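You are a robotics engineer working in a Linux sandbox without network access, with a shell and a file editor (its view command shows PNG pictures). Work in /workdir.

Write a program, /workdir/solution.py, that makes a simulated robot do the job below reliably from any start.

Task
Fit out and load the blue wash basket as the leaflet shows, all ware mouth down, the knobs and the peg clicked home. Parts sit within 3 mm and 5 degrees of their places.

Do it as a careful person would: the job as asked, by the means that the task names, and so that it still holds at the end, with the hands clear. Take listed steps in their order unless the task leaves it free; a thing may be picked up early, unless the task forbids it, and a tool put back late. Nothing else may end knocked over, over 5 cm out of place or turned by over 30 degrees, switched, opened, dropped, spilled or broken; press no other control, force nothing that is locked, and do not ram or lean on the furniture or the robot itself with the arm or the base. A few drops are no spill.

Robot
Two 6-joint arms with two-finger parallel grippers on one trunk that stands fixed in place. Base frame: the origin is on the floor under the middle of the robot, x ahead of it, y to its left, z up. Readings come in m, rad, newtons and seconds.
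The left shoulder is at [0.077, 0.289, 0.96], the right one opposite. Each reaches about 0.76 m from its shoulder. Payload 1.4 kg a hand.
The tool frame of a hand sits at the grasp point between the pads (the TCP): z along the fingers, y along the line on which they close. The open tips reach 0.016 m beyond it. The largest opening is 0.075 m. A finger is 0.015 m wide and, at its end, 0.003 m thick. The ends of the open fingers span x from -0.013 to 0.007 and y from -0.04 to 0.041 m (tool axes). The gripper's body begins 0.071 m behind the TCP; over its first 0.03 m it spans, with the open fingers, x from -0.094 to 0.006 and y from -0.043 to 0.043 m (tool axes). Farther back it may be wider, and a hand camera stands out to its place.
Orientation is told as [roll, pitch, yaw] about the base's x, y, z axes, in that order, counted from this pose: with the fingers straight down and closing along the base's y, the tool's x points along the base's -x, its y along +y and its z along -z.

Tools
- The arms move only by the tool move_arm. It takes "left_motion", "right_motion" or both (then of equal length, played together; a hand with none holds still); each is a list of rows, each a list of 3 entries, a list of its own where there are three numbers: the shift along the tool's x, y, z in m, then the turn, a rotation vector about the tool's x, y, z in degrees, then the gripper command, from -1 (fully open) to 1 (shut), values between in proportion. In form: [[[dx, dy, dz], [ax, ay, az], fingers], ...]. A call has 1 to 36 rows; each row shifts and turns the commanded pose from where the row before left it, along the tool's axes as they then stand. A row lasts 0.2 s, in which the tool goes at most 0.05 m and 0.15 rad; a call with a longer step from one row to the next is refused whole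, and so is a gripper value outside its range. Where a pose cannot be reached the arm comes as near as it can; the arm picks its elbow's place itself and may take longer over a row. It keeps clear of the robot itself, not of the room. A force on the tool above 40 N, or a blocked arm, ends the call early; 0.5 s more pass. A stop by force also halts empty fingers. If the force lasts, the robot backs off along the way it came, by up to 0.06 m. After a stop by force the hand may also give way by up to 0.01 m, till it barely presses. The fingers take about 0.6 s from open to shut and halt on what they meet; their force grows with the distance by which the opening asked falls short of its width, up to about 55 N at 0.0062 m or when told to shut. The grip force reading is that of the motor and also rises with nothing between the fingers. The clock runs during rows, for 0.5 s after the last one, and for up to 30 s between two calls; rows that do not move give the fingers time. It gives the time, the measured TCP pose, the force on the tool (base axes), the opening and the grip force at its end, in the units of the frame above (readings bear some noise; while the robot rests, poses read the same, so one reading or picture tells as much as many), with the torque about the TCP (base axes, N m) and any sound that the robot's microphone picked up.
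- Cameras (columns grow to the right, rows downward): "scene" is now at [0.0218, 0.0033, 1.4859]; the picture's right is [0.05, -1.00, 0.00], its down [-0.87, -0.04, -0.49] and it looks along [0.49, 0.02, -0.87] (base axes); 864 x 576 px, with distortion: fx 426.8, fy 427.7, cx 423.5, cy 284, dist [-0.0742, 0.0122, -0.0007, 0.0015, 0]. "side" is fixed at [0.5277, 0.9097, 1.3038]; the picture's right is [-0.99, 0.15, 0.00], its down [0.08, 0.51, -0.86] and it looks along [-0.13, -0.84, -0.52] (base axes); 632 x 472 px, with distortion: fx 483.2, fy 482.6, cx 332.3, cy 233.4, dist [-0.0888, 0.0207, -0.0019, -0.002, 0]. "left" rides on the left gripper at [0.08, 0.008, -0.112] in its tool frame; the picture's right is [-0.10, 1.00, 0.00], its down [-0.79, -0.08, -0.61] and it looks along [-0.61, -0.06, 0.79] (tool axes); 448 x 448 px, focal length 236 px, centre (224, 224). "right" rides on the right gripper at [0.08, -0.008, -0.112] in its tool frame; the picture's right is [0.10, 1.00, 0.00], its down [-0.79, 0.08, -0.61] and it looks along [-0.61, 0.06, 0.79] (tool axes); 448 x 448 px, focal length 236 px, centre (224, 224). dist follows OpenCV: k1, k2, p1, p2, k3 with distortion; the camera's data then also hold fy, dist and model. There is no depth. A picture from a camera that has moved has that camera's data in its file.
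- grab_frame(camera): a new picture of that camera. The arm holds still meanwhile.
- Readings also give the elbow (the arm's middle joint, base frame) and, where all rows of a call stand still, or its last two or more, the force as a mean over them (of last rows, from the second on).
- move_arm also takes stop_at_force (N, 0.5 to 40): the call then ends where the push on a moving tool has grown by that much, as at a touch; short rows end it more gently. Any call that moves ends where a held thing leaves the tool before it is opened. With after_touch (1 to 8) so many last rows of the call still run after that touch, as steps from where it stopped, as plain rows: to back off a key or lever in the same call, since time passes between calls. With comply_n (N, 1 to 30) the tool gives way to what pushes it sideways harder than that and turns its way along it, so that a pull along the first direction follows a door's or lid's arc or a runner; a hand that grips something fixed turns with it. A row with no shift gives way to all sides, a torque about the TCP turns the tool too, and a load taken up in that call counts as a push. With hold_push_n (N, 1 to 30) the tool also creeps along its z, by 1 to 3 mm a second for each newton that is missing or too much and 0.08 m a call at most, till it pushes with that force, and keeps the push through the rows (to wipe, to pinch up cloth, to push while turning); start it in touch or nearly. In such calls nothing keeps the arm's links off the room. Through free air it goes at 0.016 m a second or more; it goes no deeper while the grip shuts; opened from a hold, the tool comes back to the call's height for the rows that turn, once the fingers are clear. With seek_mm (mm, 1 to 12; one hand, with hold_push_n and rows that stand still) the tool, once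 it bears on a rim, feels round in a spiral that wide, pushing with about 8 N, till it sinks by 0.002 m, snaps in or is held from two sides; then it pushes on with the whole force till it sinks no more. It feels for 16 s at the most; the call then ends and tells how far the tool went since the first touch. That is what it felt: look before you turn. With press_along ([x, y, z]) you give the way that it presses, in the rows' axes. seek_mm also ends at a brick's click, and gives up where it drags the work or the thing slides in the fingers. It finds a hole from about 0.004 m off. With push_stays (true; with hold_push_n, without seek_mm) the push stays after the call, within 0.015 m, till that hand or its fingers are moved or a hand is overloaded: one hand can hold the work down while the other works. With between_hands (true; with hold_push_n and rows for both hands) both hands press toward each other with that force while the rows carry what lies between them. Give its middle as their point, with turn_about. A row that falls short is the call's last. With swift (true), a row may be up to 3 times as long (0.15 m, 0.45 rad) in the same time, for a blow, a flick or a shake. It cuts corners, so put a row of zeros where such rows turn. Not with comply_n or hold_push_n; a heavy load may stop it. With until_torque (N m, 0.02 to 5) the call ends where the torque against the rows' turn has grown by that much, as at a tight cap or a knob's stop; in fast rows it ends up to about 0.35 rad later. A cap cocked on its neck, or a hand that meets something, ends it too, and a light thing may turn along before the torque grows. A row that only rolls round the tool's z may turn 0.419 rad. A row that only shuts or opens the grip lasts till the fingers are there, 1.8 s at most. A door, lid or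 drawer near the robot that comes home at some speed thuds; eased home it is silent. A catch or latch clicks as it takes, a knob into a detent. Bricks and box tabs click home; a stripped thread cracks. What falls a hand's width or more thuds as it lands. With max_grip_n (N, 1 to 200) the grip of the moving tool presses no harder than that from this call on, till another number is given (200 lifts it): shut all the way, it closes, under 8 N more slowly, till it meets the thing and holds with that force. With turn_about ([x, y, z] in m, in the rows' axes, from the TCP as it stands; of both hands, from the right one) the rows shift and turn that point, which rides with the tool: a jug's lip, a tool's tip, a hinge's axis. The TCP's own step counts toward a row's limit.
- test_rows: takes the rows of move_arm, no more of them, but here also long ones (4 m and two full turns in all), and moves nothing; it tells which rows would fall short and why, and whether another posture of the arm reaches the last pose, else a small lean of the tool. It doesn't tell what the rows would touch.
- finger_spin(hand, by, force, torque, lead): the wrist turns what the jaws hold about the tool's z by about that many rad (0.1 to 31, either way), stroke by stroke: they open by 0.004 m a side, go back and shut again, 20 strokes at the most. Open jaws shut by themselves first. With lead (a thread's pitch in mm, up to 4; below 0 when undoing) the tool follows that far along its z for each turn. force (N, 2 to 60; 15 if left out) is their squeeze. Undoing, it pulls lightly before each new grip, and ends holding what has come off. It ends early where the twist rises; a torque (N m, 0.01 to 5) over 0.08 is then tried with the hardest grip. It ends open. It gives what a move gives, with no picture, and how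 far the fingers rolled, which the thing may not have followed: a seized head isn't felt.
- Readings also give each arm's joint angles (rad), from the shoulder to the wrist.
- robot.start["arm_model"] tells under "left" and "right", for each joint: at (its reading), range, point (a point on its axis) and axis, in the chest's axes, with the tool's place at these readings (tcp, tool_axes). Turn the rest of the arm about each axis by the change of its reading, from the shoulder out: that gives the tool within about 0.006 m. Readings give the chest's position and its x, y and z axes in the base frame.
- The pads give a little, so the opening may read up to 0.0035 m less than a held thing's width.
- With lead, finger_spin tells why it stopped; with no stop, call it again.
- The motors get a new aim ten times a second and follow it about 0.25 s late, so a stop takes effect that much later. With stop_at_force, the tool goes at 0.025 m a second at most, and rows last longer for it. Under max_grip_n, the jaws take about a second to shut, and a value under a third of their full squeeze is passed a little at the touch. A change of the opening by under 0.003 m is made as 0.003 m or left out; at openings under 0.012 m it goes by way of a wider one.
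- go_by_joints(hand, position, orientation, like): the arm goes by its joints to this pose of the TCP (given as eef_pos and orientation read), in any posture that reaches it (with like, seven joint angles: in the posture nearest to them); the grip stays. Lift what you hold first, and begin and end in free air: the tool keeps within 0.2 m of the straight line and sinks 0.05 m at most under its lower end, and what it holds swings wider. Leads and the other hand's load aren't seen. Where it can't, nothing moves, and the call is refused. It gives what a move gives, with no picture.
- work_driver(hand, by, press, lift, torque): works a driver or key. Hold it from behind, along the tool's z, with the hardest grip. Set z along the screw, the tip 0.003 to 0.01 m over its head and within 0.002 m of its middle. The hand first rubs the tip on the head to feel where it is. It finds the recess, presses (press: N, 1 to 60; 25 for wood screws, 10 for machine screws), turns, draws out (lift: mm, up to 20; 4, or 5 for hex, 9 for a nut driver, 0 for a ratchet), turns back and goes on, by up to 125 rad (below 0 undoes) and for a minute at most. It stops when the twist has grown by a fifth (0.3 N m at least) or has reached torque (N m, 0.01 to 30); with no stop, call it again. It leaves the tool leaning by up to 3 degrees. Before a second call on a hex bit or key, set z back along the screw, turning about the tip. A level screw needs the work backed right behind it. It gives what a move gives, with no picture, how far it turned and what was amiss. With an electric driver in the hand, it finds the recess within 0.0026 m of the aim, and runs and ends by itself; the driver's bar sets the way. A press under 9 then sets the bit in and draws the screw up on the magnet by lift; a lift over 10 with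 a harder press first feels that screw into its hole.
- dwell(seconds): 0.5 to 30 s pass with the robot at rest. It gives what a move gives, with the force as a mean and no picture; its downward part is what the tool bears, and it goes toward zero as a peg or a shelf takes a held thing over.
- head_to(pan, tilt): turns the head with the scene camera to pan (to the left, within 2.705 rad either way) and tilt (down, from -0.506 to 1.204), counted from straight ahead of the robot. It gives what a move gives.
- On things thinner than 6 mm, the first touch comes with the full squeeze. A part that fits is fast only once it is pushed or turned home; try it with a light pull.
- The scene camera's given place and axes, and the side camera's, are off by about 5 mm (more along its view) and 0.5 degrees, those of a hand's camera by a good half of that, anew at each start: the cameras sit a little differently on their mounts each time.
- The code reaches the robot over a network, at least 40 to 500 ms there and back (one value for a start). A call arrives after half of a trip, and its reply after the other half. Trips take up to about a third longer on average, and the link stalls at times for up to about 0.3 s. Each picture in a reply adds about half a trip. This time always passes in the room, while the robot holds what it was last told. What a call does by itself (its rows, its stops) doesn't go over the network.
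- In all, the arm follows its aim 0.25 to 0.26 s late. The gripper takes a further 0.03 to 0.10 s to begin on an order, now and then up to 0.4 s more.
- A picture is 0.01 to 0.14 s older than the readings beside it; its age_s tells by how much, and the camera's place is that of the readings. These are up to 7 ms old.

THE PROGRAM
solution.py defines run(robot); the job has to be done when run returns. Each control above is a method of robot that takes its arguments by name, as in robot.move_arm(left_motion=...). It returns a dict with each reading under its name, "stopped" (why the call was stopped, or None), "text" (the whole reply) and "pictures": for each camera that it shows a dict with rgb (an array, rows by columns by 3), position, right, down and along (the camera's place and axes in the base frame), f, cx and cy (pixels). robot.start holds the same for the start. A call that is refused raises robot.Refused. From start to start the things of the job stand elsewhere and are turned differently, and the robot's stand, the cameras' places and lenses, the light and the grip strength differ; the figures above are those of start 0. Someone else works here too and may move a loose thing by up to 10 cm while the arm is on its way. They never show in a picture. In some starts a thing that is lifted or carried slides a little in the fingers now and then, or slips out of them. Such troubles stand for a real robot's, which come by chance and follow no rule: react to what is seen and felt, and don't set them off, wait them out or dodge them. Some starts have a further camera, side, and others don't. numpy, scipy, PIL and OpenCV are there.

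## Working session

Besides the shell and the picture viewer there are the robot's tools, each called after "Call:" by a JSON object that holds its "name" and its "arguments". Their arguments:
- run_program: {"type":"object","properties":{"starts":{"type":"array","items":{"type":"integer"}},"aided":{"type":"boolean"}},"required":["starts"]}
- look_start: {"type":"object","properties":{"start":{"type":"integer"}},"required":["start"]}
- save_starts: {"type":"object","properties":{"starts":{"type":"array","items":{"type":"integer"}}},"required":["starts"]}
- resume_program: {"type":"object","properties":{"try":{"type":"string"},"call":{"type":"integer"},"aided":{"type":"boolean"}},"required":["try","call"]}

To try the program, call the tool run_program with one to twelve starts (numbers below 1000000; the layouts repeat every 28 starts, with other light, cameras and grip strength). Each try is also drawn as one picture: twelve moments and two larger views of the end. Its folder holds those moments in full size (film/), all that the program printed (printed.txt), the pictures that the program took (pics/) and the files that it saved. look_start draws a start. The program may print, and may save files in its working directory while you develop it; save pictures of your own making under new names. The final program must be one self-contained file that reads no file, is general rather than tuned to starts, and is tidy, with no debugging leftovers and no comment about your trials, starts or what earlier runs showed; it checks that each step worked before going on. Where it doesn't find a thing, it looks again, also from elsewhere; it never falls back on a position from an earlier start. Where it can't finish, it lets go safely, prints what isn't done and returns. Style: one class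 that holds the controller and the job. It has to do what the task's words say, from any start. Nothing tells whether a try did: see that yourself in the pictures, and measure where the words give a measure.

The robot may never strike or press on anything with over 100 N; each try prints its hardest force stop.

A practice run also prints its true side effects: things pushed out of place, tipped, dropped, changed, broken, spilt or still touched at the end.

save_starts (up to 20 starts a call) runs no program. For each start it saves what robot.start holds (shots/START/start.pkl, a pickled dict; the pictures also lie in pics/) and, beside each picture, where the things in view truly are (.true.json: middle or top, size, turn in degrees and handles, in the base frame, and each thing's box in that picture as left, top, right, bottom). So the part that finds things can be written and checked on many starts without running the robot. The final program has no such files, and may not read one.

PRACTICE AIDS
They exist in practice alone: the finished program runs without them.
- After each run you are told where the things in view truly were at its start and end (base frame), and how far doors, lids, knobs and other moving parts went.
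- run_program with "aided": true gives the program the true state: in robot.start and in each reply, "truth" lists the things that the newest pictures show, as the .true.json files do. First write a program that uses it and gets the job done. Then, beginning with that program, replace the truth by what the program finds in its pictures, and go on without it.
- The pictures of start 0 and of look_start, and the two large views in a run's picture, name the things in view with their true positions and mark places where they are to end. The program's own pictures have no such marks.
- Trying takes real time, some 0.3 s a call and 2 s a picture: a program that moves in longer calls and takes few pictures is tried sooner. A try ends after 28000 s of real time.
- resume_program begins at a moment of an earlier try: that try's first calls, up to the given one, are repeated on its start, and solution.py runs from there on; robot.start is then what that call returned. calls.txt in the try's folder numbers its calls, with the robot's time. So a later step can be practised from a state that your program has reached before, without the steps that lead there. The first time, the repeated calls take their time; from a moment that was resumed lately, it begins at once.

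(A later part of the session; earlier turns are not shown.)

View /workdir/v/a.png

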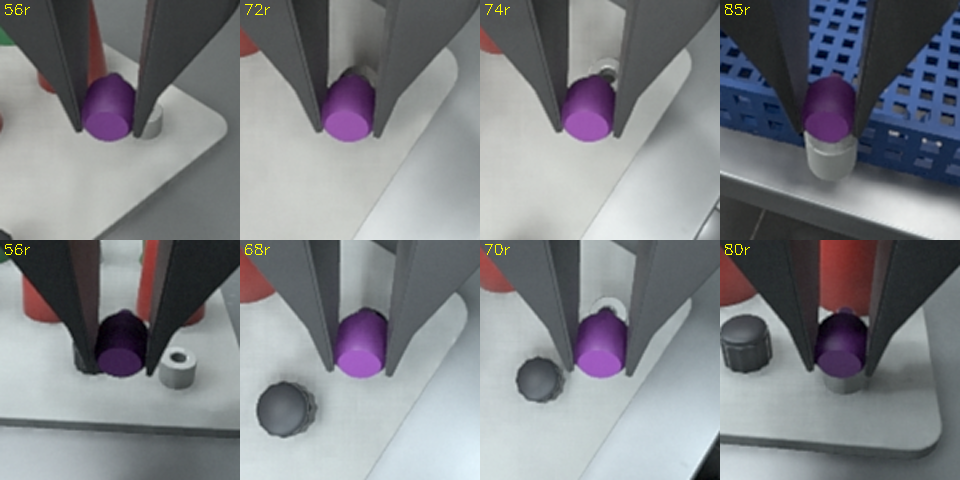

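```bash
cd /workdir; wc -l src/*.py dev/tail.py; cat src/a_geom.py src/b_shape.py src/c_models.py
```

```text
   142 src/a_geom.py
    97 src/b_shape.py
   186 src/c_models.py
   200 src/d_vision.py
   188 src/e_find.py
   242 src/f_control.py
   161 src/g_plan.py
   284 src/h_look.py
   389 src/i_job.py
   100 dev/tail.py
  1989 total
"""Fits out and loads the wash basket: peg, dividers, ware mouth down, hold-down grid and lock knobs."""
from contextlib import suppress
from itertools import chain, count, islice, product
from types import SimpleNamespace as Record

import cv2
import numpy as np
from scipy.spatial.transform import Rotation

# ---------------------------------------------------------------- poses

TABLE = 0.74
UP = np.array([0.0, 0.0, 1.0])
FINGERS_DOWN = np.diag([-1.0, 1.0, -1.0])
SIDE = {"left": 1, "right": -1}
OTHER = {"left": "right", "right": "left"}
rad = np.radians


def rx(a):
    return np.array([[1, 0, 0], [0, np.cos(a), -np.sin(a)], [0, np.sin(a), np.cos(a)]])


def ry(a):
    return np.array([[np.cos(a), 0, np.sin(a)], [0, 1, 0], [-np.sin(a), 0, np.cos(a)]])


def rz(a):
    return np.array([[np.cos(a), -np.sin(a), 0], [np.sin(a), np.cos(a), 0], [0, 0, 1]])


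def pose(place=(0, 0, 0), turn=None):
    T = np.eye(4)
    T[:3, 3] = place
    if turn is not None:
        T[:3, :3] = turn
    return T


def inv(T):
    return pose(-T[:3, :3].T @ T[:3, 3], T[:3, :3].T)


def apply(T, points):
    return np.asarray(points) @ T[:3, :3].T + T[:3, 3]


def shifted(T, by):
    return pose(T[:3, 3] + by, T[:3, :3])


def to_pose(x):
    return pose(x[:3], cv2.Rodrigues(np.array(x[3:], float))[0])


def to_vector(T):
    return np.r_[T[:3, 3], Rotation.from_matrix(T[:3, :3]).as_rotvec()]


def yaw_of(T):
    return np.arctan2(T[1, 0], T[0, 0])


def wrap(a, period=2 * np.pi):
    return (a + period / 2) % period - period / 2


def unit(v):
    return v / (np.linalg.norm(v, axis=-1, keepdims=True) + 1e-12)


def tool_axes(yaw, tilt=0.0):
    """Tool axes with the fingers down; a positive tilt lowers the camera's side."""
    return rz(yaw) @ ry(-tilt) @ FINGERS_DOWN


def level_path(a, b):
    """Poses that slide and turn from a to b on the table, in small steps."""
    shift, turn = (b - a)[:3, 3], wrap(yaw_of(b) - yaw_of(a))
    n = int(max(np.linalg.norm(shift) / 0.012, abs(turn) / 0.07) + 0.8)
    return [pose(a[:3, 3] + shift * (i + 1) / n, rz(yaw_of(a) + turn * (i + 1) / n)) for i in range(n)]


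def spread_out(points, gap):
    kept = []
    for point in points:
        if all(np.linalg.norm(point - other) > gap for other in kept):
            kept.append(point)
    return kept


# ---------------------------------------------------------------- arm kinematics

JOINT_LOW = np.array([-2.5, -1.53, 0.3, -1.535, 0.035, -2.059])
JOINT_HIGH = np.array([2.5, 2.059, 3.05, 1.535, 3.1, 2.059])
UPPER_ARM, FOREARM, WRIST = 0.264, np.array([0.245, 0, 0.06]), 0.074
WRIST_TO_TCP = np.array([-0.044, 0, -0.1663])


def links(hand, q):
    """The places of shoulder, elbow, wrist and wrist pivot, and the tool's pose."""
    s = SIDE[hand]
    plane = rz(-s * q[0])
    shoulder = np.array([0.06, 0.3 * s, 0.96]) + plane @ [0.02, 0, 0]
    elbow = shoulder + plane @ ry(q[1]) @ [0, 0, UPPER_ARM]
    wrist = elbow + plane @ ry(q[1] + q[2] - np.pi / 2) @ FOREARM
    turn = plane @ ry(q[1] + q[2] + q[3] - np.pi)
    pivot = wrist - WRIST * turn[:, 2]
    turn = turn @ rx(s * (q[4] - np.pi / 2)) @ rz(s * q[5])
    return shoulder, elbow, wrist, pivot, pose(pivot + turn @ WRIST_TO_TCP, turn @ FINGERS_DOWN)


def forward(hand, q):
    return links(hand, q)[-1]


def joint_path(a, b, step=0.085):
    """Joint angles from a to b, by that many rad a row at the most, easing out and in."""
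    most = np.abs((b - a) * [1, 1, 0.8, 0.7, 0.7, 0.65]).max()
    n = int(most / step) + 1
    return [a + (b - a) * share for share in [0.3 / n, *np.arange(1, n) / n, 1 - 0.3 / n, 1]] if most > 0.002 else [b]


def inverse(hand, T):
    """The six joint angles for a tool pose, or None when it is out of reach."""
    s = SIDE[hand]
    turn = T[:3, :3] @ FINGERS_DOWN
    w = T[:3, 3] - turn @ WRIST_TO_TCP - [0.06, 0.3 * s, 0.96]
    azimuth = np.arctan2(w[1], w[0])
    M = rz(-azimuth) @ turn
    pitch = np.arctan2(M[0, 2], M[2, 2])
    r, z = np.hypot(w[0], w[1]) - 0.02 + WRIST * np.sin(pitch), w[2] + WRIST * np.cos(pitch)
    fore = np.linalg.norm(FOREARM)
    cosine = (r * r + z * z - UPPER_ARM**2 - fore**2) / (2 * UPPER_ARM * fore)
    if abs(cosine) > 1:
        return None
    bend = np.arccos(cosine)
    shoulder = np.arctan2(r, z) - np.arctan2(fore * np.sin(bend), UPPER_ARM + fore * cosine)
    elbow = bend + np.arctan2(FOREARM[2], FOREARM[0])
    return np.array([-s * azimuth, shoulder, elbow, pitch + np.pi - shoulder - elbow,
                     np.pi / 2 - s * np.arcsin(np.clip(M[1, 2], -1, 1)), s * np.arctan2(M[1, 0], M[1, 1])])


# ---------------------------------------------------------------- shapes
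# A box is (x0, x1, y0, y1, z0, z1), a round is (x, y, z0, z1, r0, r1) and an
# edge point is (place, tangent, outward direction), all in the thing's frame.


def line_edges(a, b, outward, n):
    a, b = np.array(a, float), np.array(b, float)
    t = (np.arange(n)[:, None] + 0.5) / n
    return np.c_[a + t * (b - a), np.tile(unit(b - a), (n, 1)), np.tile(outward, (n, 1))]


def frame_edges(x0, x1, y0, y1, z, nx, ny, sign=1):
    return np.vstack([line_edges([x0, y0, z], [x1, y0, z], [0, -sign, 0], nx),
                      line_edges([x0, y1, z], [x1, y1, z], [0, sign, 0], nx),
                      line_edges([x0, y0, z], [x0, y1, z], [-sign, 0, 0], ny),
                      line_edges([x1, y0, z], [x1, y1, z], [sign, 0, 0], ny)])


def circle(n):
    a = np.arange(n) * 2 * np.pi / n
    return np.c_[np.cos(a), np.sin(a), 0 * a]


def box_corners(b):
    return np.array([[x, y, z] for x in b[:2] for y in b[2:4] for z in b[4:]], float)


def round_corners(r, n=40):
    return np.vstack([circle(n) * r[4] + [r[0], r[1], r[2]], circle(n) * r[5] + [r[0], r[1], r[3]]])


def shape(colour, boxes=(), rounds=(), hulls=None, edges=()):
    if hulls is None:
        hulls = [box_corners(b) for b in boxes] + [round_corners(r) for r in rounds]
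    return Record(colour=colour, boxes=np.array(boxes, float).reshape(-1, 6), hulls=hulls,
                  rounds=np.array(rounds, float).reshape(-1, 6), edges=np.vstack([np.zeros((0, 9)), *edges]),
                  size=np.abs(np.vstack(hulls)).max(0) + 0.02)


def surface(form):
    """Points all over a shape."""
    boxes = [list(product(*(np.linspace(a, b, int((b - a) / 0.022) + 2) for a, b in zip(box[::2], box[1::2]))))
             for box in form.boxes]
    return np.vstack(boxes + [round_corners(r, 8) for r in form.rounds])


def hidden(eye, points, solids):
    """Which of the points cannot be seen from the eye because one of the (shape, pose) is between."""
    out = np.zeros(len(points), bool)
    for form, T in solids:
        p = apply(inv(T), points)
        d = apply(inv(T), eye) - p + 1e-9
        near = 0.001 / np.linalg.norm(d, axis=1)
        for b in form.boxes:
            t0, t1 = (b[0::2] - p) / d, (b[1::2] - p) / d
            out |= np.minimum(np.maximum(t0, t1).min(1), 1) > np.maximum(np.minimum(t0, t1).max(1), 0) + near
        for x, y, z0, z1, r0, r1 in form.rounds:
            t0, t1, o = (z0 - p[:, 2]) / d[:, 2], (z1 - p[:, 2]) / d[:, 2], p[:, :2] - [x, y]
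            a = (d[:, :2] ** 2).sum(1)
            mid = -(o * d[:, :2]).sum(1) / a
            half = np.sqrt(np.maximum(mid**2 - ((o * o).sum(1) - max(r0, r1) ** 2) / a, 0))
            out |= (np.minimum(np.minimum(np.maximum(t0, t1), mid + half), 1)
                    > np.maximum(np.maximum(np.minimum(t0, t1), mid - half), 0) + near)
    return out


def gaps(spheres, solids):
    """For each set of spheres (x, y, z, radius), how far it stays from the solids."""
    return (distance(spheres[..., :3].reshape(-1, 3), solids).reshape(spheres.shape[:2]) - spheres[..., 3]).min(1)


def sphere_gaps(spheres, others):
    """For each set of spheres, how far it stays from the other spheres."""
    apart = np.linalg.norm(spheres[:, :, None, :3] - others[:, :3], axis=-1)
    return (apart - spheres[:, :, None, 3] - others[:, 3]).min((1, 2))


def distance(points, solids):
    """The distance of each point from the nearest of the (shape, pose), up to 0.1 m; negative inside."""
    out = np.full(len(points), 0.1)
    for form, T in solids:
        p = apply(inv(T), points)
        near = np.flatnonzero((np.abs(p) < form.size + 0.06).all(1))
        p, least = p[near], out[near]
        for b in form.boxes:
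            d = np.maximum(b[0::2] - p, p - b[1::2])
            least = np.minimum(least, np.linalg.norm(np.maximum(d, 0), axis=1) + np.minimum(d.max(1), 0))
        for x, y, z0, z1, r0, r1 in form.rounds:
            side = np.hypot(p[:, 0] - x, p[:, 1] - y) - np.interp(p[:, 2], [z0, z1], [r0, r1])
            end = np.maximum(z0 - p[:, 2], p[:, 2] - z1)
            least = np.minimum(least, np.hypot(np.maximum(side, 0), np.maximum(end, 0))
                               + np.minimum(np.maximum(side, end), 0))
        out[near] = least
    return out



# ---------------------------------------------------------------- the hand

CAMERA_IN_TOOL = {
    hand: pose([0.0801, 0.0079 * s, -0.1119 - 0.0007 * s], Rotation.from_matrix(
        [[-0.0976 * s, -0.7871, -0.6091], [0.9952, -0.0772 * s, -0.0597 * s], [0, -0.612, 0.7908]]).as_matrix())
    for hand, s in SIDE.items()}
FULL_OPENING = 0.075
PAD = np.array([-0.0005, 0, 0.009])
# Sections of a finger from the tip up: z, x of the back edge, x of the front edge, thickness.
FINGER = [(0.0169, 0.0035, 0.0036, 0.0034), (0.007, -0.0126, 0.0055, 0.0037), (-0.003, -0.0213, 0.0055, 0.0055),
          (-0.013, -0.0292, 0.0055, 0.0074), (-0.03, -0.043, 0.0055, 0.0148), (-0.061, -0.0716, 0.0055, 0.0275)]


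def finger_hulls(opening):
    sections = []
    for z, back, front, thickness in FINGER:
        gap = 0.04 * max(0, 0.007 - z)
        sections.append(np.array([[back, gap, z], [front, thickness, z], [min(front, 0.004), gap, z]]))
    return [(np.vstack(pair) + [0, opening / 2, 0]) * [1, s, 1]
            for s in (1, -1) for pair in zip(sections, sections[1:])]


FINGER_LEVELS = np.arange(0.016, -0.06, -0.0033)
FINGER_SPHERES = 8 * len(FINGER_LEVELS)


def hand_spheres(hand, opening):
    """Spheres (x, y, z, radius) that stand for the fingers, the gripper's body and the camera."""
    table = np.array(FINGER[::-1])
    sections = zip(FINGER_LEVELS, *(np.interp(FINGER_LEVELS, table[:, 0], table[:, i]) for i in (1, 2, 3)))
    spheres = [(x, s * (opening / 2 + y), z, 0.001) for z, back, front, thickness in sections for s in (1, -1)
               for x in (back, front) for y in (0.001, thickness)]
    spheres += [(x, y, -0.083, 0.016) for x in (-0.082, -0.044, -0.006) for y in (-0.032, 0, 0.032)]
    spheres += [(-0.044, 0, z, 0.036) for z in (-0.115, -0.15, -0.18)]
    spheres += [(x, 0, -0.125, 0.015) for x in (0.01, 0.035, 0.06)] + [(0.088, 0.008 * SIDE[hand], -0.128, 0.018)]
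    return np.array(spheres)


def hand_shape(opening):
    """Boxes that stand for the hand where it blocks a view."""
    fingers = [(back, 0.0055, *sorted((s * opening / 2, s * (opening / 2 + thickness))), z0, z1) for s in (1, -1)
               for z0, z1, back, thickness in ((-0.003, 0.014, -0.012, 0.004), (-0.03, -0.003, -0.034, 0.01),
                                               (-0.071, -0.03, -0.062, 0.022))]
    return shape("dark", fingers + [(-0.094, 0.006, -0.043, 0.043, -0.22, -0.071), (0, 0.105, -0.026, 0.026, -0.145, -0.11)])


def arm_spheres(hand, q):
    """Spheres round the wrist's motors and the forearm, in the base frame."""
    _, elbow, wrist, pivot, T = links(hand, q)
    outward = rz(-SIDE[hand] * q[5]).T @ [1, 0, 0] @ (T[:3, :3] @ FINGERS_DOWN).T
    return np.array([[*wrist, 0.05], [*(wrist + elbow) / 2, 0.055], [*(pivot + 0.06 * outward), 0.04],
                     [*(pivot + 0.06 * outward + 0.6 * (wrist - pivot)), 0.04]])


# ---------------------------------------------------------------- the things
# The basket's frame lies on the table under its middle, x toward a handle, the socket at -y.

FLOOR, RIM, HANDLE_TOP, STUD_TOP = 0.0075, 0.0455, 0.0785, 0.099
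INNER, OUTER, POST, HOLE_PITCH = 0.0975, 0.1015, 0.1115, 0.01322
WALLS = [(INNER, OUTER, -OUTER, OUTER, 0, RIM), (-OUTER, -INNER, -OUTER, OUTER, 0, RIM),
         (-OUTER, OUTER, INNER, OUTER, 0, RIM), (-OUTER, OUTER, -OUTER, -INNER, 0, RIM)]
HANDLES = [(0.1017, 0.1213, -0.04, 0.04, 0, HANDLE_TOP), (-0.1213, -0.1017, -0.04, 0.04, 0, HANDLE_TOP)]
BASKET = shape(
    "blue", WALLS + HANDLES + [(-INNER, INNER, -INNER, INNER, 0, FLOOR)],
    [(POST, 0, 0, STUD_TOP, 0.004, 0.004), (-POST, 0, 0, STUD_TOP, 0.004, 0.004), (0, -POST, 0, RIM, 0.01, 0.01)],
    [box_corners(b) for b in HANDLES + [(-OUTER, OUTER, -OUTER, OUTER, 0.0035, RIM)]],
    [frame_edges(x - 0.0038, x + 0.0038, y - 0.0038, y + 0.0038, FLOOR, 1, 1, -1)
     for x in np.arange(-7, 8) * HOLE_PITCH for y in np.arange(-7, 8) * HOLE_PITCH])
BASKET_TOP_EDGES = np.vstack([frame_edges(-OUTER, OUTER, -OUTER, OUTER, RIM, 40, 40),
                              frame_edges(-INNER, INNER, -INNER, INNER, RIM, 40, 40, -1)]
                             + [frame_edges(*b[:4], HANDLE_TOP, 5, 16) for b in HANDLES])
BASKET_FOOT = np.vstack([frame_edges(*b[:4], 0.004, n, n)[:, :3] for b, n in zip([(-OUTER, OUTER) * 2] + HANDLES, (16, 5, 5))]
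                        + [box_corners((-OUTER, OUTER, -OUTER, OUTER, 0.004, 0.004)), 0.01 * circle(8) + [0, -POST, 0.004]])

# The trays' frames lie on the table under the middle of the ware and of the dividers.
TRAY_TOP, WARE_PITCH = 0.008, 0.083
WARE_TRAY = shape("white", [(-0.198, 0.126, -0.126, 0.126, 0, TRAY_TOP)])
RACK_TRAY = shape("white", [(-0.073, 0.256, -0.13, 0.13, 0, TRAY_TOP)])
HOLDER_PLACE, HOLDER_TOP = [-0.164, -0.085, 0], 0.023
PEG_HOLDER = shape("white", rounds=[(0, 0, 0, HOLDER_TOP, 0.01, 0.01)])
RAILS = shape("white", [(-0.06, 0.06, y - 0.008, y + 0.008, 0, 0.02) for y in (-0.073, 0.073)])

# Room that the hands keep out of: the table, the robot's stand and, from the ware tray, the leaflet and the wall.
TABLE_TOP = (shape("grey", [(0, 2, -2, 2, 0, TABLE)]), np.eye(4))
STAND = (shape("grey", [(-0.4, 0.2, -0.6, 0.6, 0, 0.905)]), np.eye(4))
BACKDROP = shape("grey", [(0.135, 0.5, -0.15, 0.45, 0, 0.3), (-0.6, 0.5, -0.6, -0.33, 0, 0.8)])

# A part's frame lies in its middle (the peg's in the middle of its head), z up as it is to end.
CELL = 0.065


def turned_shape(colour, heights, radii, middle):
    return shape(colour, rounds=[(0, 0, z0 - middle, z1 - middle, r0, r1)
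                                 for z0, z1, r0, r1 in zip(heights, heights[1:], radii, radii[1:])])


def divider_shape(colour, slots):
    """A plate with two slots in its upper (slots = 1) or lower edge."""
    def plate(corners):
        return np.array([[x, y, z * slots] for x, z in corners for y in (-0.0015, 0.0015)])

    hulls = [plate([(-0.095, -0.019), (0.095, -0.019), (0.097, -0.017), (-0.097, -0.017), (0.097, 0), (-0.097, 0)])]
    for a, b in ((-0.097, -0.0347), (-0.0305, 0.0305), (0.0347, 0.097)):
        hulls.append(plate([(a, -0.01), (b, -0.01), (a, 0.014), (b, 0.014), (a + 0.0025, 0.019), (b - 0.0025, 0.019)]))
    return shape(colour, [(-0.097, 0.097, -0.0015, 0.0015, -0.019, 0.019)], hulls=hulls)


GRID_PITCH = np.array([0.0195, 0.0214])
GRID_HOLES = [frame_edges(x - 0.0072, x + 0.0072, y - 0.0081, y + 0.0081, -0.009, 2, 2, -1)
              for x in np.arange(-4.5, 5) * GRID_PITCH[0] for y in np.arange(-3.5, 4) * GRID_PITCH[1]]
GRID_BORDER = [line_edges([a * x0, b * y0, -0.009], [a * x1, b * y1, -0.009], [a * ox, b * oy, 0], n)
               for a in (1, -1) for b in (1, -1)
               for x0, y0, x1, y1, ox, oy, n in ((0, 0.088, 0.1, 0.088, 0, 1, 16), (0.1, 0.035, 0.1, 0.088, 1, 0, 9),
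                                                 (0.1, 0.035, 0.1225, 0.035, 0, 1, 5),
                                                 (0.1225, 0, 0.1225, 0.035, 1, 0, 8))]
GRID_SHAPE = shape("grey", [(-0.1, 0.1, -0.088, 0.088, -0.013, -0.009), (-0.1225, 0.1225, -0.035, 0.035, -0.013, -0.009),
                            (-0.03, 0.03, -0.006, 0.006, -0.009, 0.013)], edges=GRID_HOLES + GRID_BORDER)


def grasp(height, tilt, along=0.0, yaw=0.0):
    """The tool's pose in a part's frame, with the pads at that height and so far along it toward the camera."""
    return pose(turn=rz(yaw)) @ pose([-along, 0, height], tool_axes(0, rad(tilt))) @ pose(-PAD)


def grip_tilt(G):
    """The tilt in degrees of a grasp across a part's axis; not a number for one along it."""
    return np.degrees(np.arctan2(-G[2, 0], -G[2, 2])) if abs(G[2, 1]) < 0.5 else np.nan


def make_kind(name, form, grip_at, width, squeeze, entry, places, turn=0.0):
    """A sort of part: where and how hard it is gripped, and how far above its place it starts to engage."""
    corners, is_round = np.vstack(form.hulls), len(form.rounds) > 0
    if is_round:
        tilts = [-135, -120, -105, -90, -75, -60, -52, -46, -40, -30, -20, -10, 0,
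                 10, 18, 25, 31, 36, 40, 43, 46, 52, 56, 60, 64, 75, 90, 105, 120, 135]
        grasps = [(grasp(grip_at * np.sign(90 - abs(tilt)), tilt), width) for tilt in tilts]
        low, high = corners[:, 2].min(), corners[:, 2].max()
        grasps += [(pose([0, 0, (low + high) / 2], rx(s * np.pi / 2)) @ grasp(0, 0), high - low) for s in (1, -1)]
    else:
        along = 0.02 if width < 0.005 else 0.0
        grasps = [(grasp(grip_at, tilt, along), width) for tilt in (-10, 0, 10, 18, 25, 31, 36, 40)]
        if form is GRID_SHAPE:
            grasps += [(grasp(grip_at, tilt, yaw=np.pi / 2), 0.06) for tilt in (0, 10, 18, 25, 31, 36, 40)]
    below = -corners[:, 2].min()
    feet = np.array([[x, 0, -below] for x in ([0] if is_round else corners[:, 0].max() * np.array([-1, 1]))])
    return Record(name=name, form=form, corners=corners, below=below, feet=feet, surface=surface(form),
                  round=is_round,
                  grasps=grasps, spins=np.array([pose(turn=rz(rad(a))) for a in range(0, 360, 10 if is_round else 180)]),
                  leeway=0.011 if width < 0.025 else 0.014, squeeze=squeeze, entry=entry, places=[pose([x, y, z + below], rz(turn)) for x, y, z in places])


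def ware_row(y):
    return [(x, y, FLOOR) for x in (-CELL, 0, CELL)]


PEG = make_kind("peg", turned_shape("purple", [0, 0.0015, 0.013, 0.0131, 0.028, 0.031],
                                    [0.0026, 0.0038, 0.0038, 0.01, 0.01, 0.008], 0.022),
                0.002, 0.02, 40, 0.013, [(0, -POST, RIM - 0.013)])
LOWER = make_kind("lower divider", divider_shape("orange", 1), 0.009, 0.003, 20, 0.038,
                  [(0, CELL / 2, FLOOR), (0, -CELL / 2, FLOOR)])
UPPER = make_kind("upper divider", divider_shape("yellow", -1), 0.009, 0.003, 20, 0.038,
                  [(-CELL / 2, 0, FLOOR), (CELL / 2, 0, FLOOR)], np.pi / 2)
SAUCE_POT = make_kind("sauce pot", turned_shape("steel", [0, 0.003, 0.058, 0.062], [0.0262, 0.0246, 0.0201, 0.018], 0.031),
                      0.018, 0.042, 14, 0.038, ware_row(CELL))
TASTING_CUP = make_kind("tasting cup", turned_shape("red", [0, 0.064, 0.066], [0.0241, 0.0182, 0.0174], 0.033),
                        0.019, 0.039, 12, 0.038, ware_row(0))
MILK_POT = make_kind("milk pot", turned_shape("green", [0, 0.008, 0.02, 0.04, 0.056, 0.061],
                                              [0.0243, 0.0213, 0.0223, 0.0225, 0.0216, 0.0181], 0.0305),
                     0.017, 0.044, 14, 0.038, ware_row(-CELL))
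GRID = make_kind("grid", GRID_SHAPE, 0.003, 0.012, 45, STUD_TOP - HANDLE_TOP, [(0, 0, HANDLE_TOP)])
KNOB = make_kind("knob", turned_shape("dark", [0, 0.015, 0.018, 0.02], [0.0114, 0.0114, 0.0104, 0.006], 0.01),
                 0.0025, 0.022, 45, STUD_TOP - HANDLE_TOP - 0.004,
                 [(-POST, 0, HANDLE_TOP + 0.004), (POST, 0, HANDLE_TOP + 0.004)])
WARE, DIVIDERS, PUSH_FITS = (SAUCE_POT, TASTING_CUP, MILK_POT), (LOWER, UPPER), (PEG, KNOB)
STEPS = (PEG, *DIVIDERS, *WARE, GRID, KNOB)


# Ways to take hold of the basket, by a wall or by the end of a handle, each with the opening that it needs.
BASKET_GRASPS = [(pose(turn=rz(side * np.pi / 2)) @ pose([along * s, out, 0], rz(way)) @ grasp(height, tilt, 0.007), opening)
                 for sides, along, out, height, opening in ((range(4), 0.066, INNER + 0.002, RIM - 0.013, 0.021),
                                                            ((1, 3), 0.034, POST, HANDLE_TOP - 0.01, 0.033))
                 for side, s, way, tilt in product(sides, (1, -1), (0, np.pi), (0, 15, 30))]

# The tilts of a grasp in which a peg or knob is pushed home: from, to and best.
PUSH_TILTS, BEST_TILT = (-1, 26), 15
```

```bash
cd /workdir; cat src/d_vision.py src/e_find.py
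```

```text
# ---------------------------------------------------------------- pictures

CONTRAST = {"blue": lambda r, g, b: b - r, "orange": lambda r, g, b: r - 0.8 * g - 0.2 * b,
            "yellow": lambda r, g, b: g - b, "red": lambda r, g, b: r - g, "green": lambda r, g, b: g - r,
            "purple": lambda r, g, b: 70 * np.log((np.minimum(r, b) + 8) / (g + 8)),
            "dark": lambda r, g, b: -40 * np.log(8 + np.maximum(g, b)), "white": lambda r, g, b: (r + g) / 2}
HUES = {"blue": (205, 240), "orange": (11, 32), "yellow": (36, 62), "red": (-12, 10), "green": (105, 165),
        "purple": (262, 315)}


def make_view(picture):
    """A picture as a white-balanced pinhole view, with the camera's pose as it was read."""
    rgb, f = picture["rgb"].astype(np.float32), picture["f"]
    K = np.array([[f, 0, picture["cx"] - 0.5], [0, f, picture["cy"] - 0.5], [0, 0, 1]])
    valid = np.ones(rgb.shape[:2], np.uint8)
    if "dist" in picture:
        lens = K.copy()
        lens[1, 1] = picture.get("fy", f)
        maps = cv2.initUndistortRectifyMap(lens, np.array(picture["dist"]), None, K, rgb.shape[1::-1], cv2.CV_32FC1)
        rgb = cv2.remap(rgb, *maps, cv2.INTER_CUBIC).clip(0, 255)
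    valid[:2], valid[-2:], valid[:, :2], valid[:, -2:] = 0, 0, 0, 0
    some = rgb[::6, ::6].reshape(-1, 3)
    grey = some[(some.min(1) > 0.7 * some.max(1)) & (some.min(1) > 60) & (some.max(1) < 240)]
    if len(grey) > 50:
        rgb /= np.median(grey / grey.mean(1, keepdims=True), axis=0).astype(np.float32)
    axes = Rotation.from_matrix(np.array([picture[k] for k in ("right", "down", "along")]).T).as_matrix()
    return Record(rgb=rgb, f=f, centre=K[:2, 2], T=pose(picture["position"], axes), valid=valid, cache={})


def project(view, T, points):
    """The pixels of points given in the frame T."""
    p = apply(inv(view.T) @ T, points)
    return view.centre + view.f * p[..., :2] / np.maximum(p[..., 2:], 0.01)


def on_plane(view, pixels, z):
    """Where the rays through the pixels meet the level plane at height z."""
    xy = (np.asarray(pixels, float) - view.centre) / view.f
    rays = np.concatenate([xy, np.ones_like(xy[..., :1])], -1) @ view.T[:3, :3].T
    return view.T[:3, 3] + rays * (z - view.T[2, 3]) / np.minimum(rays[..., 2:], -1e-3)


def sample(image, pixels, border=cv2.BORDER_REPLICATE):
    flat = pixels.reshape(-1, 2).astype(np.float32)
    padded = np.vstack([flat, np.zeros((256 - len(flat) % 256, 2), np.float32)]).reshape(-1, 256, 2)
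    values = cv2.remap(image, padded, None, cv2.INTER_LINEAR, borderMode=border)
    return values.reshape((-1,) + image.shape[2:])[:len(flat)].reshape(pixels.shape[:-1] + image.shape[2:])


def is_valid(view, pixels):
    return sample(view.valid, pixels, cv2.BORDER_CONSTANT) > 0


def contrast(view, colour):
    """A picture in which things of that colour are bright; for steel and grey, all three channels."""
    if colour not in view.cache:
        image = cv2.GaussianBlur(view.rgb, (0, 0), 0.6)
        view.cache[colour] = CONTRAST[colour](*cv2.split(image)) if colour in CONTRAST else image
    return view.cache[colour]


def colour_mask(view, colour):
    if "hsv" not in view.cache:
        view.cache["hsv"] = cv2.cvtColor(cv2.GaussianBlur(view.rgb, (0, 0), 0.7), cv2.COLOR_RGB2HSV)
    hue, saturation, value = cv2.split(view.cache["hsv"])
    coloured = (saturation > 0.42) & (saturation * value > 16)
    if colour in HUES:
        low, high = HUES[colour]
        return (coloured & ((hue - low) % 360 < high - low)).astype(np.uint8)
    if colour != "dark":
        return (~coloured).astype(np.uint8)
    size = int(0.045 * view.f / (view.T[2, 3] - TABLE)) | 1
    around = cv2.morphologyEx(cv2.blur(value, (5, 5)), cv2.MORPH_CLOSE, np.ones((size, size)))
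    return (~coloured & (value < 0.6 * around) & (value < 0.6 * np.percentile(value[::8, ::8], 85))).astype(np.uint8)


def fill_hull(image, pixels, value):
    hull = cv2.convexHull(np.clip(pixels, -2000, 3000).astype(np.float32))
    cv2.fillConvexPoly(image, np.round(hull * 16).astype(np.int32), value, cv2.LINE_8, 4)


def without(view, hulls, T, border=1):
    """The view with the silhouette of those convex pieces left out."""
    covered = np.zeros_like(view.valid)
    for corners in hulls:
        if apply(inv(view.T) @ T, corners)[:, 2].min() > 0.01:
            fill_hull(covered, project(view, T, corners), 1)
    return Record(**{**vars(view), "valid": view.valid * (1 - cv2.dilate(covered, np.ones((3, 3)), iterations=border))})


def without_spheres(view, spheres):
    valid = view.valid.copy()
    for (x, y, z), radius in zip(apply(inv(view.T), spheres[:, :3]), spheres[:, 3]):
        if z > 0.05:
            cv2.circle(valid, (view.centre + view.f * np.array([x, y]) / z).astype(int), int(view.f * radius / z) + 1, 0, -1)
    return Record(**{**vars(view), "valid": valid})


def outline(view, hulls, T, spacing=4.0):
    """Points on the silhouette of a union of convex pieces, and its outward normals in the picture."""
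    rings = []
    for corners in hulls:
        pixels = project(view, T, corners)
        order = cv2.convexHull(pixels.astype(np.float32), returnPoints=False)[:, 0]
        step = np.roll(pixels[order], -1, 0) - pixels[order]
        rings.append((corners[order], pixels[order], step, unit(np.c_[step[:, 1], -step[:, 0]])))
    points, normals = [], []
    for ring in rings:
        corners, pixels, step, normal = ring
        run = np.r_[0, np.cumsum(np.linalg.norm(step, axis=1) + 1e-9)]
        at = np.linspace(0, run[-1], int(np.clip(run[-1] / spacing, 24, 300)), endpoint=False)
        i = np.searchsorted(run, at, "right") - 1
        t = ((at - run[i]) / (run[i + 1] - run[i]))[:, None]
        beyond = pixels[i] + t * step[i] + 0.4 * normal[i]
        free = np.ones(len(at), bool)
        for other in rings:
            if other is not ring:
                free &= (beyond @ other[3].T - (other[1] * other[3]).sum(1)).max(1) > 0
        points.append((corners[i] + t * (np.roll(corners, -1, 0)[i] - corners[i]))[free])
        normals.append(normal[i][free])
    return np.vstack(points), np.vstack(normals)


def edge_normals(view, edges, T):
    pixels = project(view, T, edges[:, :3])
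    along = project(view, T, edges[:, :3] + 1e-4 * edges[:, 3:6]) - pixels
    outward = project(view, T, edges[:, :3] + 1e-4 * edges[:, 6:]) - pixels
    normals = unit(np.c_[along[:, 1], -along[:, 0]])
    return edges[:, :3], normals * np.sign((normals * outward).sum(1))[:, None]


def find_edges(view, image, pixels, normals, reach):
    """How far along each normal the image falls (or, in colour, changes) most steeply, and how steeply."""
    step = max(0.5, reach / 16)
    s = np.arange(-reach - 2 * step, reach + 2.1 * step, step)
    line = pixels[:, None] + s[:, None] * normals[:, None]
    values = sample(image, line)
    fall = values[:, :-2] - values[:, 2:]
    if image.ndim == 3:
        fall = np.linalg.norm(fall, axis=2)
    fall, s = fall * is_valid(view, line)[:, 1:-1], s[1:-1]
    peaks = (fall[:, 1:-1] >= fall[:, :-2]) & (fall[:, 1:-1] > fall[:, 2:])
    k = (fall[:, 1:-1] * peaks * np.exp(-0.5 * (s[1:-1] / reach) ** 2)).argmax(1) + 1
    i = np.arange(len(k))
    a, b, c = fall[i, k - 1], fall[i, k], fall[i, k + 1]
    between = np.clip(0.5 * (a - c) / np.minimum(a - 2 * b + c, -1e-6), -1, 1)
    return s[k] + step * between, np.maximum(b, 0) * peaks[i, k - 1]


def doubt(shift, turn, T=None):
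    """A pose's covariance from its spread along and about its own axes or, with T, those that T is given in."""
    axes = np.eye(6) if T is None else np.kron(np.eye(2), T[:3, :3].T)
    return axes @ np.diag(np.r_[np.ones(3) * shift, np.ones(3) * turn] ** 2) @ axes.T


def moved_doubt(covariance, T):
    """The covariance of a pose that is fixed to an uncertain one, which lies at T as seen from it."""
    lever = np.kron(np.eye(2), T[:3, :3])
    lever[:3, 3:] = np.cross(T[:3, 3], T[:3, :3].T).T
    return lever @ covariance @ lever.T


def fit_edges(view, image, model, T, covariance, reaches, solids=(), prior=None, strong=20.0):
    """Moves the pose T till the model's edge points lie on the image's edges.

    model(T) gives the points and their normals; the covariance tells how far the pose may lie from the prior.
    Blur makes things look a little swollen or shrunk, so that is fitted too. The result holds the pose,
    the information that the image gave, and the share of the edges found.
    """
    prior, weight, swell = T if prior is None else prior, np.linalg.inv(covariance), 0.0
    result = Record(T=T, score=0.0, count=0, information=np.zeros((6, 6)))
    for reach in reaches:
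        points, normals = model(T)
        pixels = project(view, T, points)
        seen = is_valid(view, pixels) & (apply(inv(view.T) @ T, points)[:, 2] > 0.02)
        seen[seen] = ~hidden(view.T[:3, 3], apply(T, points[seen]), solids)
        if seen.sum() < 8:
            return result
        points, normals, pixels = points[seen], normals[seen], pixels[seen]
        offset, strength = find_edges(view, image, pixels, normals, reach)
        target, trust = pixels + offset[:, None] * normals, np.clip(strength / strong, 0, 1) ** 2
        noise = 0.35 + 0.12 * reach
        for scale in (4 * noise, 2 * noise, noise, noise):
            C = inv(view.T) @ T
            p = apply(C, points)
            error = ((target - project(view, T, points)) * normals).sum(1)
            g = np.c_[normals, -(normals * p[:, :2]).sum(1) / p[:, 2]] * view.f / p[:, 2:] @ C[:3, :3]
            J = np.c_[g, np.cross(points, g)]
            w = trust / (1 + ((error - swell) / scale) ** 2) ** 2 / noise**2 * min(0.5, 150 / len(points))
            share = w / (w.sum() + 1 / 0.4**2)
            weighted = (J - share @ J) * w[:, None]
            information = J.T @ weighted
            step = np.linalg.solve(information + weight, weighted.T @ error - weight @ to_vector(inv(prior) @ T))
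            T, swell = T @ to_pose(step), share @ (error - J @ step)
        found = np.sqrt(trust) * np.exp(-0.5 * ((error - np.clip(swell, -0.5, 0.5)) / (1.5 * noise)) ** 2)
        result = Record(T=T, score=found.mean(), count=found.sum(), information=information,
                        pixels=pixels, normals=normals, found=found, swell=swell)
    return result


def visible_edges(view, edges, form):
    """A model for fit_edges: those of the edges that the thing itself does not hide."""
    def model(T):
        return edge_normals(view, edges[~hidden(view.T[:3, 3], apply(T, edges[:, :3]), [(form, T)])], T)
    return model


def fit_basket(view, T, covariance, solids=(), coarse=False):
    """The basket's pose from its silhouette (if coarse), then its rim and handles, then the floor's holes."""
    start = T
    if coarse:
        size = int(0.016 * view.f / np.linalg.norm(view.T[:3, 3] - T[:3, 3])) | 1
        mask = cv2.morphologyEx(colour_mask(view, "blue"), cv2.MORPH_CLOSE,
                                cv2.getStructuringElement(cv2.MORPH_ELLIPSE, (size, size)))
        T = fit_edges(view, cv2.GaussianBlur(100 * mask.astype(np.float32), (0, 0), size / 10),
                      lambda T: outline(view, BASKET.hulls, T), T, covariance,
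                      [3 * size, 2 * size, size, 0.6 * size, 0.3 * size + 1], solids).T
    image = contrast(view, "blue")
    rim = fit_edges(view, image, visible_edges(view, BASKET_TOP_EDGES, BASKET), T, covariance, [7, 5, 3], solids, start)
    fit = fit_edges(view, image, visible_edges(view, np.vstack([BASKET.edges, BASKET_TOP_EDGES]), BASKET), rim.T,
                    covariance, [4, 3, 2, 2], solids, start)
    fit.rim = rim.score
    return fit


def find_basket(view, like=None):
    """The basket's pose from the scene camera, or None. Which way round it is goes by the socket, or is like that."""
    mask = cv2.morphologyEx(colour_mask(view, "blue"), cv2.MORPH_CLOSE, np.ones((5, 5)))
    n, _, stats, middles = cv2.connectedComponentsWithStats(mask)
    fits = []
    for i in 1 + np.argsort(-stats[1:, 4])[:2]:
        if stats[i, 4] > 1500:
            middle = on_plane(view, middles[i], TABLE + 0.025)
            fits += [fit_basket(view, pose([*middle[:2], TABLE], rz(turn)),
                                doubt([0.03, 0.03, 0.002], [0.004, 0.004, 0.4]), coarse=True)
                     for turn in rad(np.arange(0, 180, 18))]
    best = max(fits, key=lambda fit: fit.count, default=None)
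    if best is None or best.score < 0.15:
        return None
    T = pose([*best.T[:2, 3], TABLE], rz(yaw_of(best.T)))
    socket, opposite = (find_ring(view, best.T @ pose([0, y, RIM]), 0.002)[0] for y in (-POST, POST))
    right_way = socket > opposite if like is None else T[:3, 0] @ like[:3, 0] > 0
    return T if right_way else T @ pose(turn=rz(np.pi))


def find_ring(view, T, reach):
    """How clearly a white ring with a dark hole shows near the origin of the frame T, and where."""
    steps = np.arange(-reach, reach + 1e-6, 0.001)
    image, middles = contrast(view, "white"), np.array(list(product(steps, steps, [0])))
    ring = sample(image, project(view, T, middles[:, None] + np.vstack([0.006 * circle(12), 0.008 * circle(12)])))
    hole = sample(image, project(view, T, middles[:, None] + np.vstack([0.001 * circle(3), 0.003 * circle(8)])))
    values = np.percentile(ring, 20, axis=1) - hole.mean(1)
    return values.max(), apply(T, middles[values.argmax()])


def attitudes(kind, fallen):
    """The ways in which a part can rest on a level surface: as it is to end and, if fallen, others."""
    if not kind.round:
        turns = [rz(a) for a in rad(np.arange(0, 180, 3))]
        return turns + [turn @ rx(np.pi / 2) for turn in turns] * fallen
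    return [np.eye(3)] + ([rx(np.pi)] + [rz(a) @ ry(np.pi / 2) for a in rad(np.arange(0, 360, 20))]) * fallen


def resting_height(kind, turn):
    """The height of a part's middle over the surface that it rests on; the peg lies on its head or stands in its holder."""
    if kind is PEG and turn[2, 2] > -0.8:
        return 0.024 if turn[2, 2] > 0.8 else 0.01
    return -(kind.corners @ turn[2]).min()


def scan(view, kind, turns, support, allowed):
    """Slides the part's silhouette over the picture; gives (score, pose) for its best places, best first."""
    mask = colour_mask(view, kind.form.colour)
    soft = cv2.GaussianBlur(mask.astype(np.float32), (0, 0), 0.7)
    pixel = (view.T[2, 3] - TABLE) / view.f
    stride = max(1, int(0.003 / pixel + 0.5)) if kind.form.colour != "steel" else max(2, int(0.003 / pixel))
    spots = np.argwhere((cv2.dilate(mask, np.ones((3, 3))) * view.valid)[::stride, ::stride])[:, ::-1] * float(stride)
    spots = spots[allowed(on_plane(view, spots, TABLE + TRAY_TOP + kind.below))]
    tiles, found = (spots // 48) @ [1, 100], []
    for tile in np.unique(tiles):
        at = spots[tiles == tile]
        ground = support(on_plane(view, at.mean(0), TABLE + TRAY_TOP + kind.below))
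        for turn in turns:
            z = ground + resting_height(kind, turn)
            T = pose(on_plane(view, at.mean(0), z), turn)
            points, normals = outline(view, kind.form.hulls, T, 0.008 / pixel)
            rim = (project(view, T, points) - at.mean(0))[::1 + len(points) // 60]
            step = normals[::1 + len(points) // 60] * max(1.0, 0.7 * stride)
            inner, outer = at[:, None] + rim - step, at[:, None] + rim + step
            seen = is_valid(view, outer)
            if kind.form.colour == "steel":
                image = contrast(view, "steel")
                edge = np.minimum(np.linalg.norm(sample(image, inner) - sample(image, outer), axis=2) / 40, 1)
                edge *= sample(soft, inner)
            else:
                edge = sample(soft, inner) - sample(soft, outer)
            body = sample(soft, at[:, None] + 0.6 * rim)
            score = (edge * seen).sum(1) / (seen.sum(1) + 0.2 * (~seen).sum(1)) * (0.3 + 0.7 * body.mean(1))
            for i in np.argsort(-score)[:1 if len(turns) > 2 else 4]:
                found.append((score[i], pose(on_plane(view, at[i], z), turn)))
    return sorted(found, key=lambda f: -f[0])


def fit_part(view, kind, T, covariance, reach, solids=()):
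    """Refines a part's pose from up to reach pixels away."""
    reaches, colour = [r for r in (24, 16, 11, 7, 4.5) if r <= reach] + [3], kind.form.colour
    fit = Record(T=T)
    if kind is GRID:
        edges = kind.form.edges
        for stage in (reaches, [3, 2, 2]):
            bars = edges[:, :3] - 0.0025 * edges[:, 6:]
            pixels = project(view, fit.T, bars)
            pixels = pixels[is_valid(view, pixels) & ~hidden(view.T[:3, 3], apply(fit.T, bars), solids)]
            grey = np.median(sample(view.rgb, pixels), axis=0) if len(pixels) else 0
            image = -np.sqrt(((contrast(view, "grey") - grey) ** 2).sum(2) + 25)
            fit = fit_edges(view, image, visible_edges(view, edges, kind.form), fit.T, covariance, stage, solids, T, 14)
    else:
        for stage, image in ((reaches, colour), ([2.5, 2], "steel" if kind.round else colour)):
            fit = fit_edges(view, contrast(view, image), lambda T: outline(view, kind.form.hulls, T, 2.5), fit.T,
                            covariance, stage, solids, T, 14)
    fit.prior, fit.covariance = covariance, np.linalg.inv(np.linalg.inv(covariance) + fit.information)
    return fit


def colour_share(view, kind, fit):
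    """How well the inside of a fitted outline has the part's colour, from 0 to 1."""
    if kind is GRID or not fit.count:
        return 1.0
    inside = fit.pixels - fit.normals * (3 if kind.round else 1.2) * min(1, 0.3 / (view.T[2, 3] - TABLE) + 0.2)
    inside = inside[is_valid(view, inside)]
    return min(1, 1.4 * sample(colour_mask(view, kind.form.colour), inside).sum() / max(1, len(inside)))


def track_part(view, kind, T, covariance, loose, solids=()):
    """The best fit near the expected pose or, when one is clearly better, as far off as loose allows."""
    best = None
    for reach, share in ((7, 0), (11, 0.25), (24, 1)):
        fit = fit_part(view, kind, T, covariance + share * loose, reach, solids)
        fit.score *= 0.5 + 0.5 * colour_share(view, kind, fit)
        if best is None or fit.score > best.score + 0.15 and fit.count > best.count + 6:
            best = fit
        if best.score > 0.7:
            break
    return best


def find_part(view, kind, support, allowed, known=(), fallen=False):
    """Fits of a part of that kind that rests where allowed says and is none of the known solids, best first."""
    colour, height = kind.form.colour, view.T[2, 3] - TABLE
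    for form, T in known:
        if form.colour == colour or colour not in HUES and form.colour in ("grey", "dark", "steel"):
            view = without(view, form.hulls, T)
    guesses = scan_grid(view, allowed) if kind is GRID else scan(view, kind, attitudes(kind, fallen), support, allowed)
    fits, tried, lean = [], [], 0.25 if fallen and height < 0.4 else 0.02
    for score, T in guesses:
        if len(tried) > 4 + 8 * fallen or score < 0.2:
            break
        if all(np.linalg.norm(T[:3, 3] - other[:3, 3]) > 0.012 or T[:3, 2] @ other[:3, 2] < 0.85 for other in tried):
            tried.append(T)
            fit = fit_part(view, kind, T, doubt([0.006, 0.006, 0.003], [lean, lean, 0.2], T), 3 + 1.2 / height, known)
            fit.score *= colour_share(view, kind, fit)
            fit.rank = fit.score * score
            fits.append(fit)
    return sorted((fit for fit in fits if fit.score > 0.3), key=lambda fit: -fit.rank)


def scan_grid(view, allowed):
    """Matches the grid's pattern of edges with a view of the table from above; gives (score, pose)."""
    cell, z = 0.002, TABLE + TRAY_TOP + 0.004
    ground = np.stack(np.meshgrid(np.arange(0.1, 1.0, cell), np.arange(-0.45, 0.85, cell), [z], indexing="ij"), -1)[:, :, 0]
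    wanted = allowed(ground.reshape(-1, 3)).reshape(ground.shape[:2])
    pixels = project(view, np.eye(4), ground)
    top = sample(contrast(view, "white"), pixels)
    energy = np.sqrt(np.hypot(cv2.Sobel(top, -1, 1, 0, ksize=1), cv2.Sobel(top, -1, 0, 1, ksize=1)))
    energy *= sample(colour_mask(view, "grey") * view.valid, pixels, cv2.BORDER_CONSTANT)
    edges, found = GRID_SHAPE.edges, []
    marks = np.vstack([edges[:, :3] + t * edges[:, 3:6] for t in (-0.003, -0.001, 0.001, 0.003)])
    for angle in rad(np.arange(0, 180, 3)):
        template = np.zeros((151, 151), np.float32)
        template[tuple(np.round((marks @ rz(angle).T)[:, :2] / cell + 75).astype(int).T)] = 1
        match = cv2.matchTemplate(energy, cv2.GaussianBlur(template, (0, 0), 0.7), cv2.TM_CCOEFF_NORMED)
        match *= wanted[75:-75, 75:-75] * (match == cv2.dilate(match, np.ones((7, 7))))
        for i in np.argsort(-match, axis=None)[:3]:
            row, column = np.unravel_index(i, match.shape)
            found.append((match[row, column], pose(ground[row + 75, column + 75] + 0.009 * UP, rz(angle))))
    return sorted(found, key=lambda f: -f[0])
```

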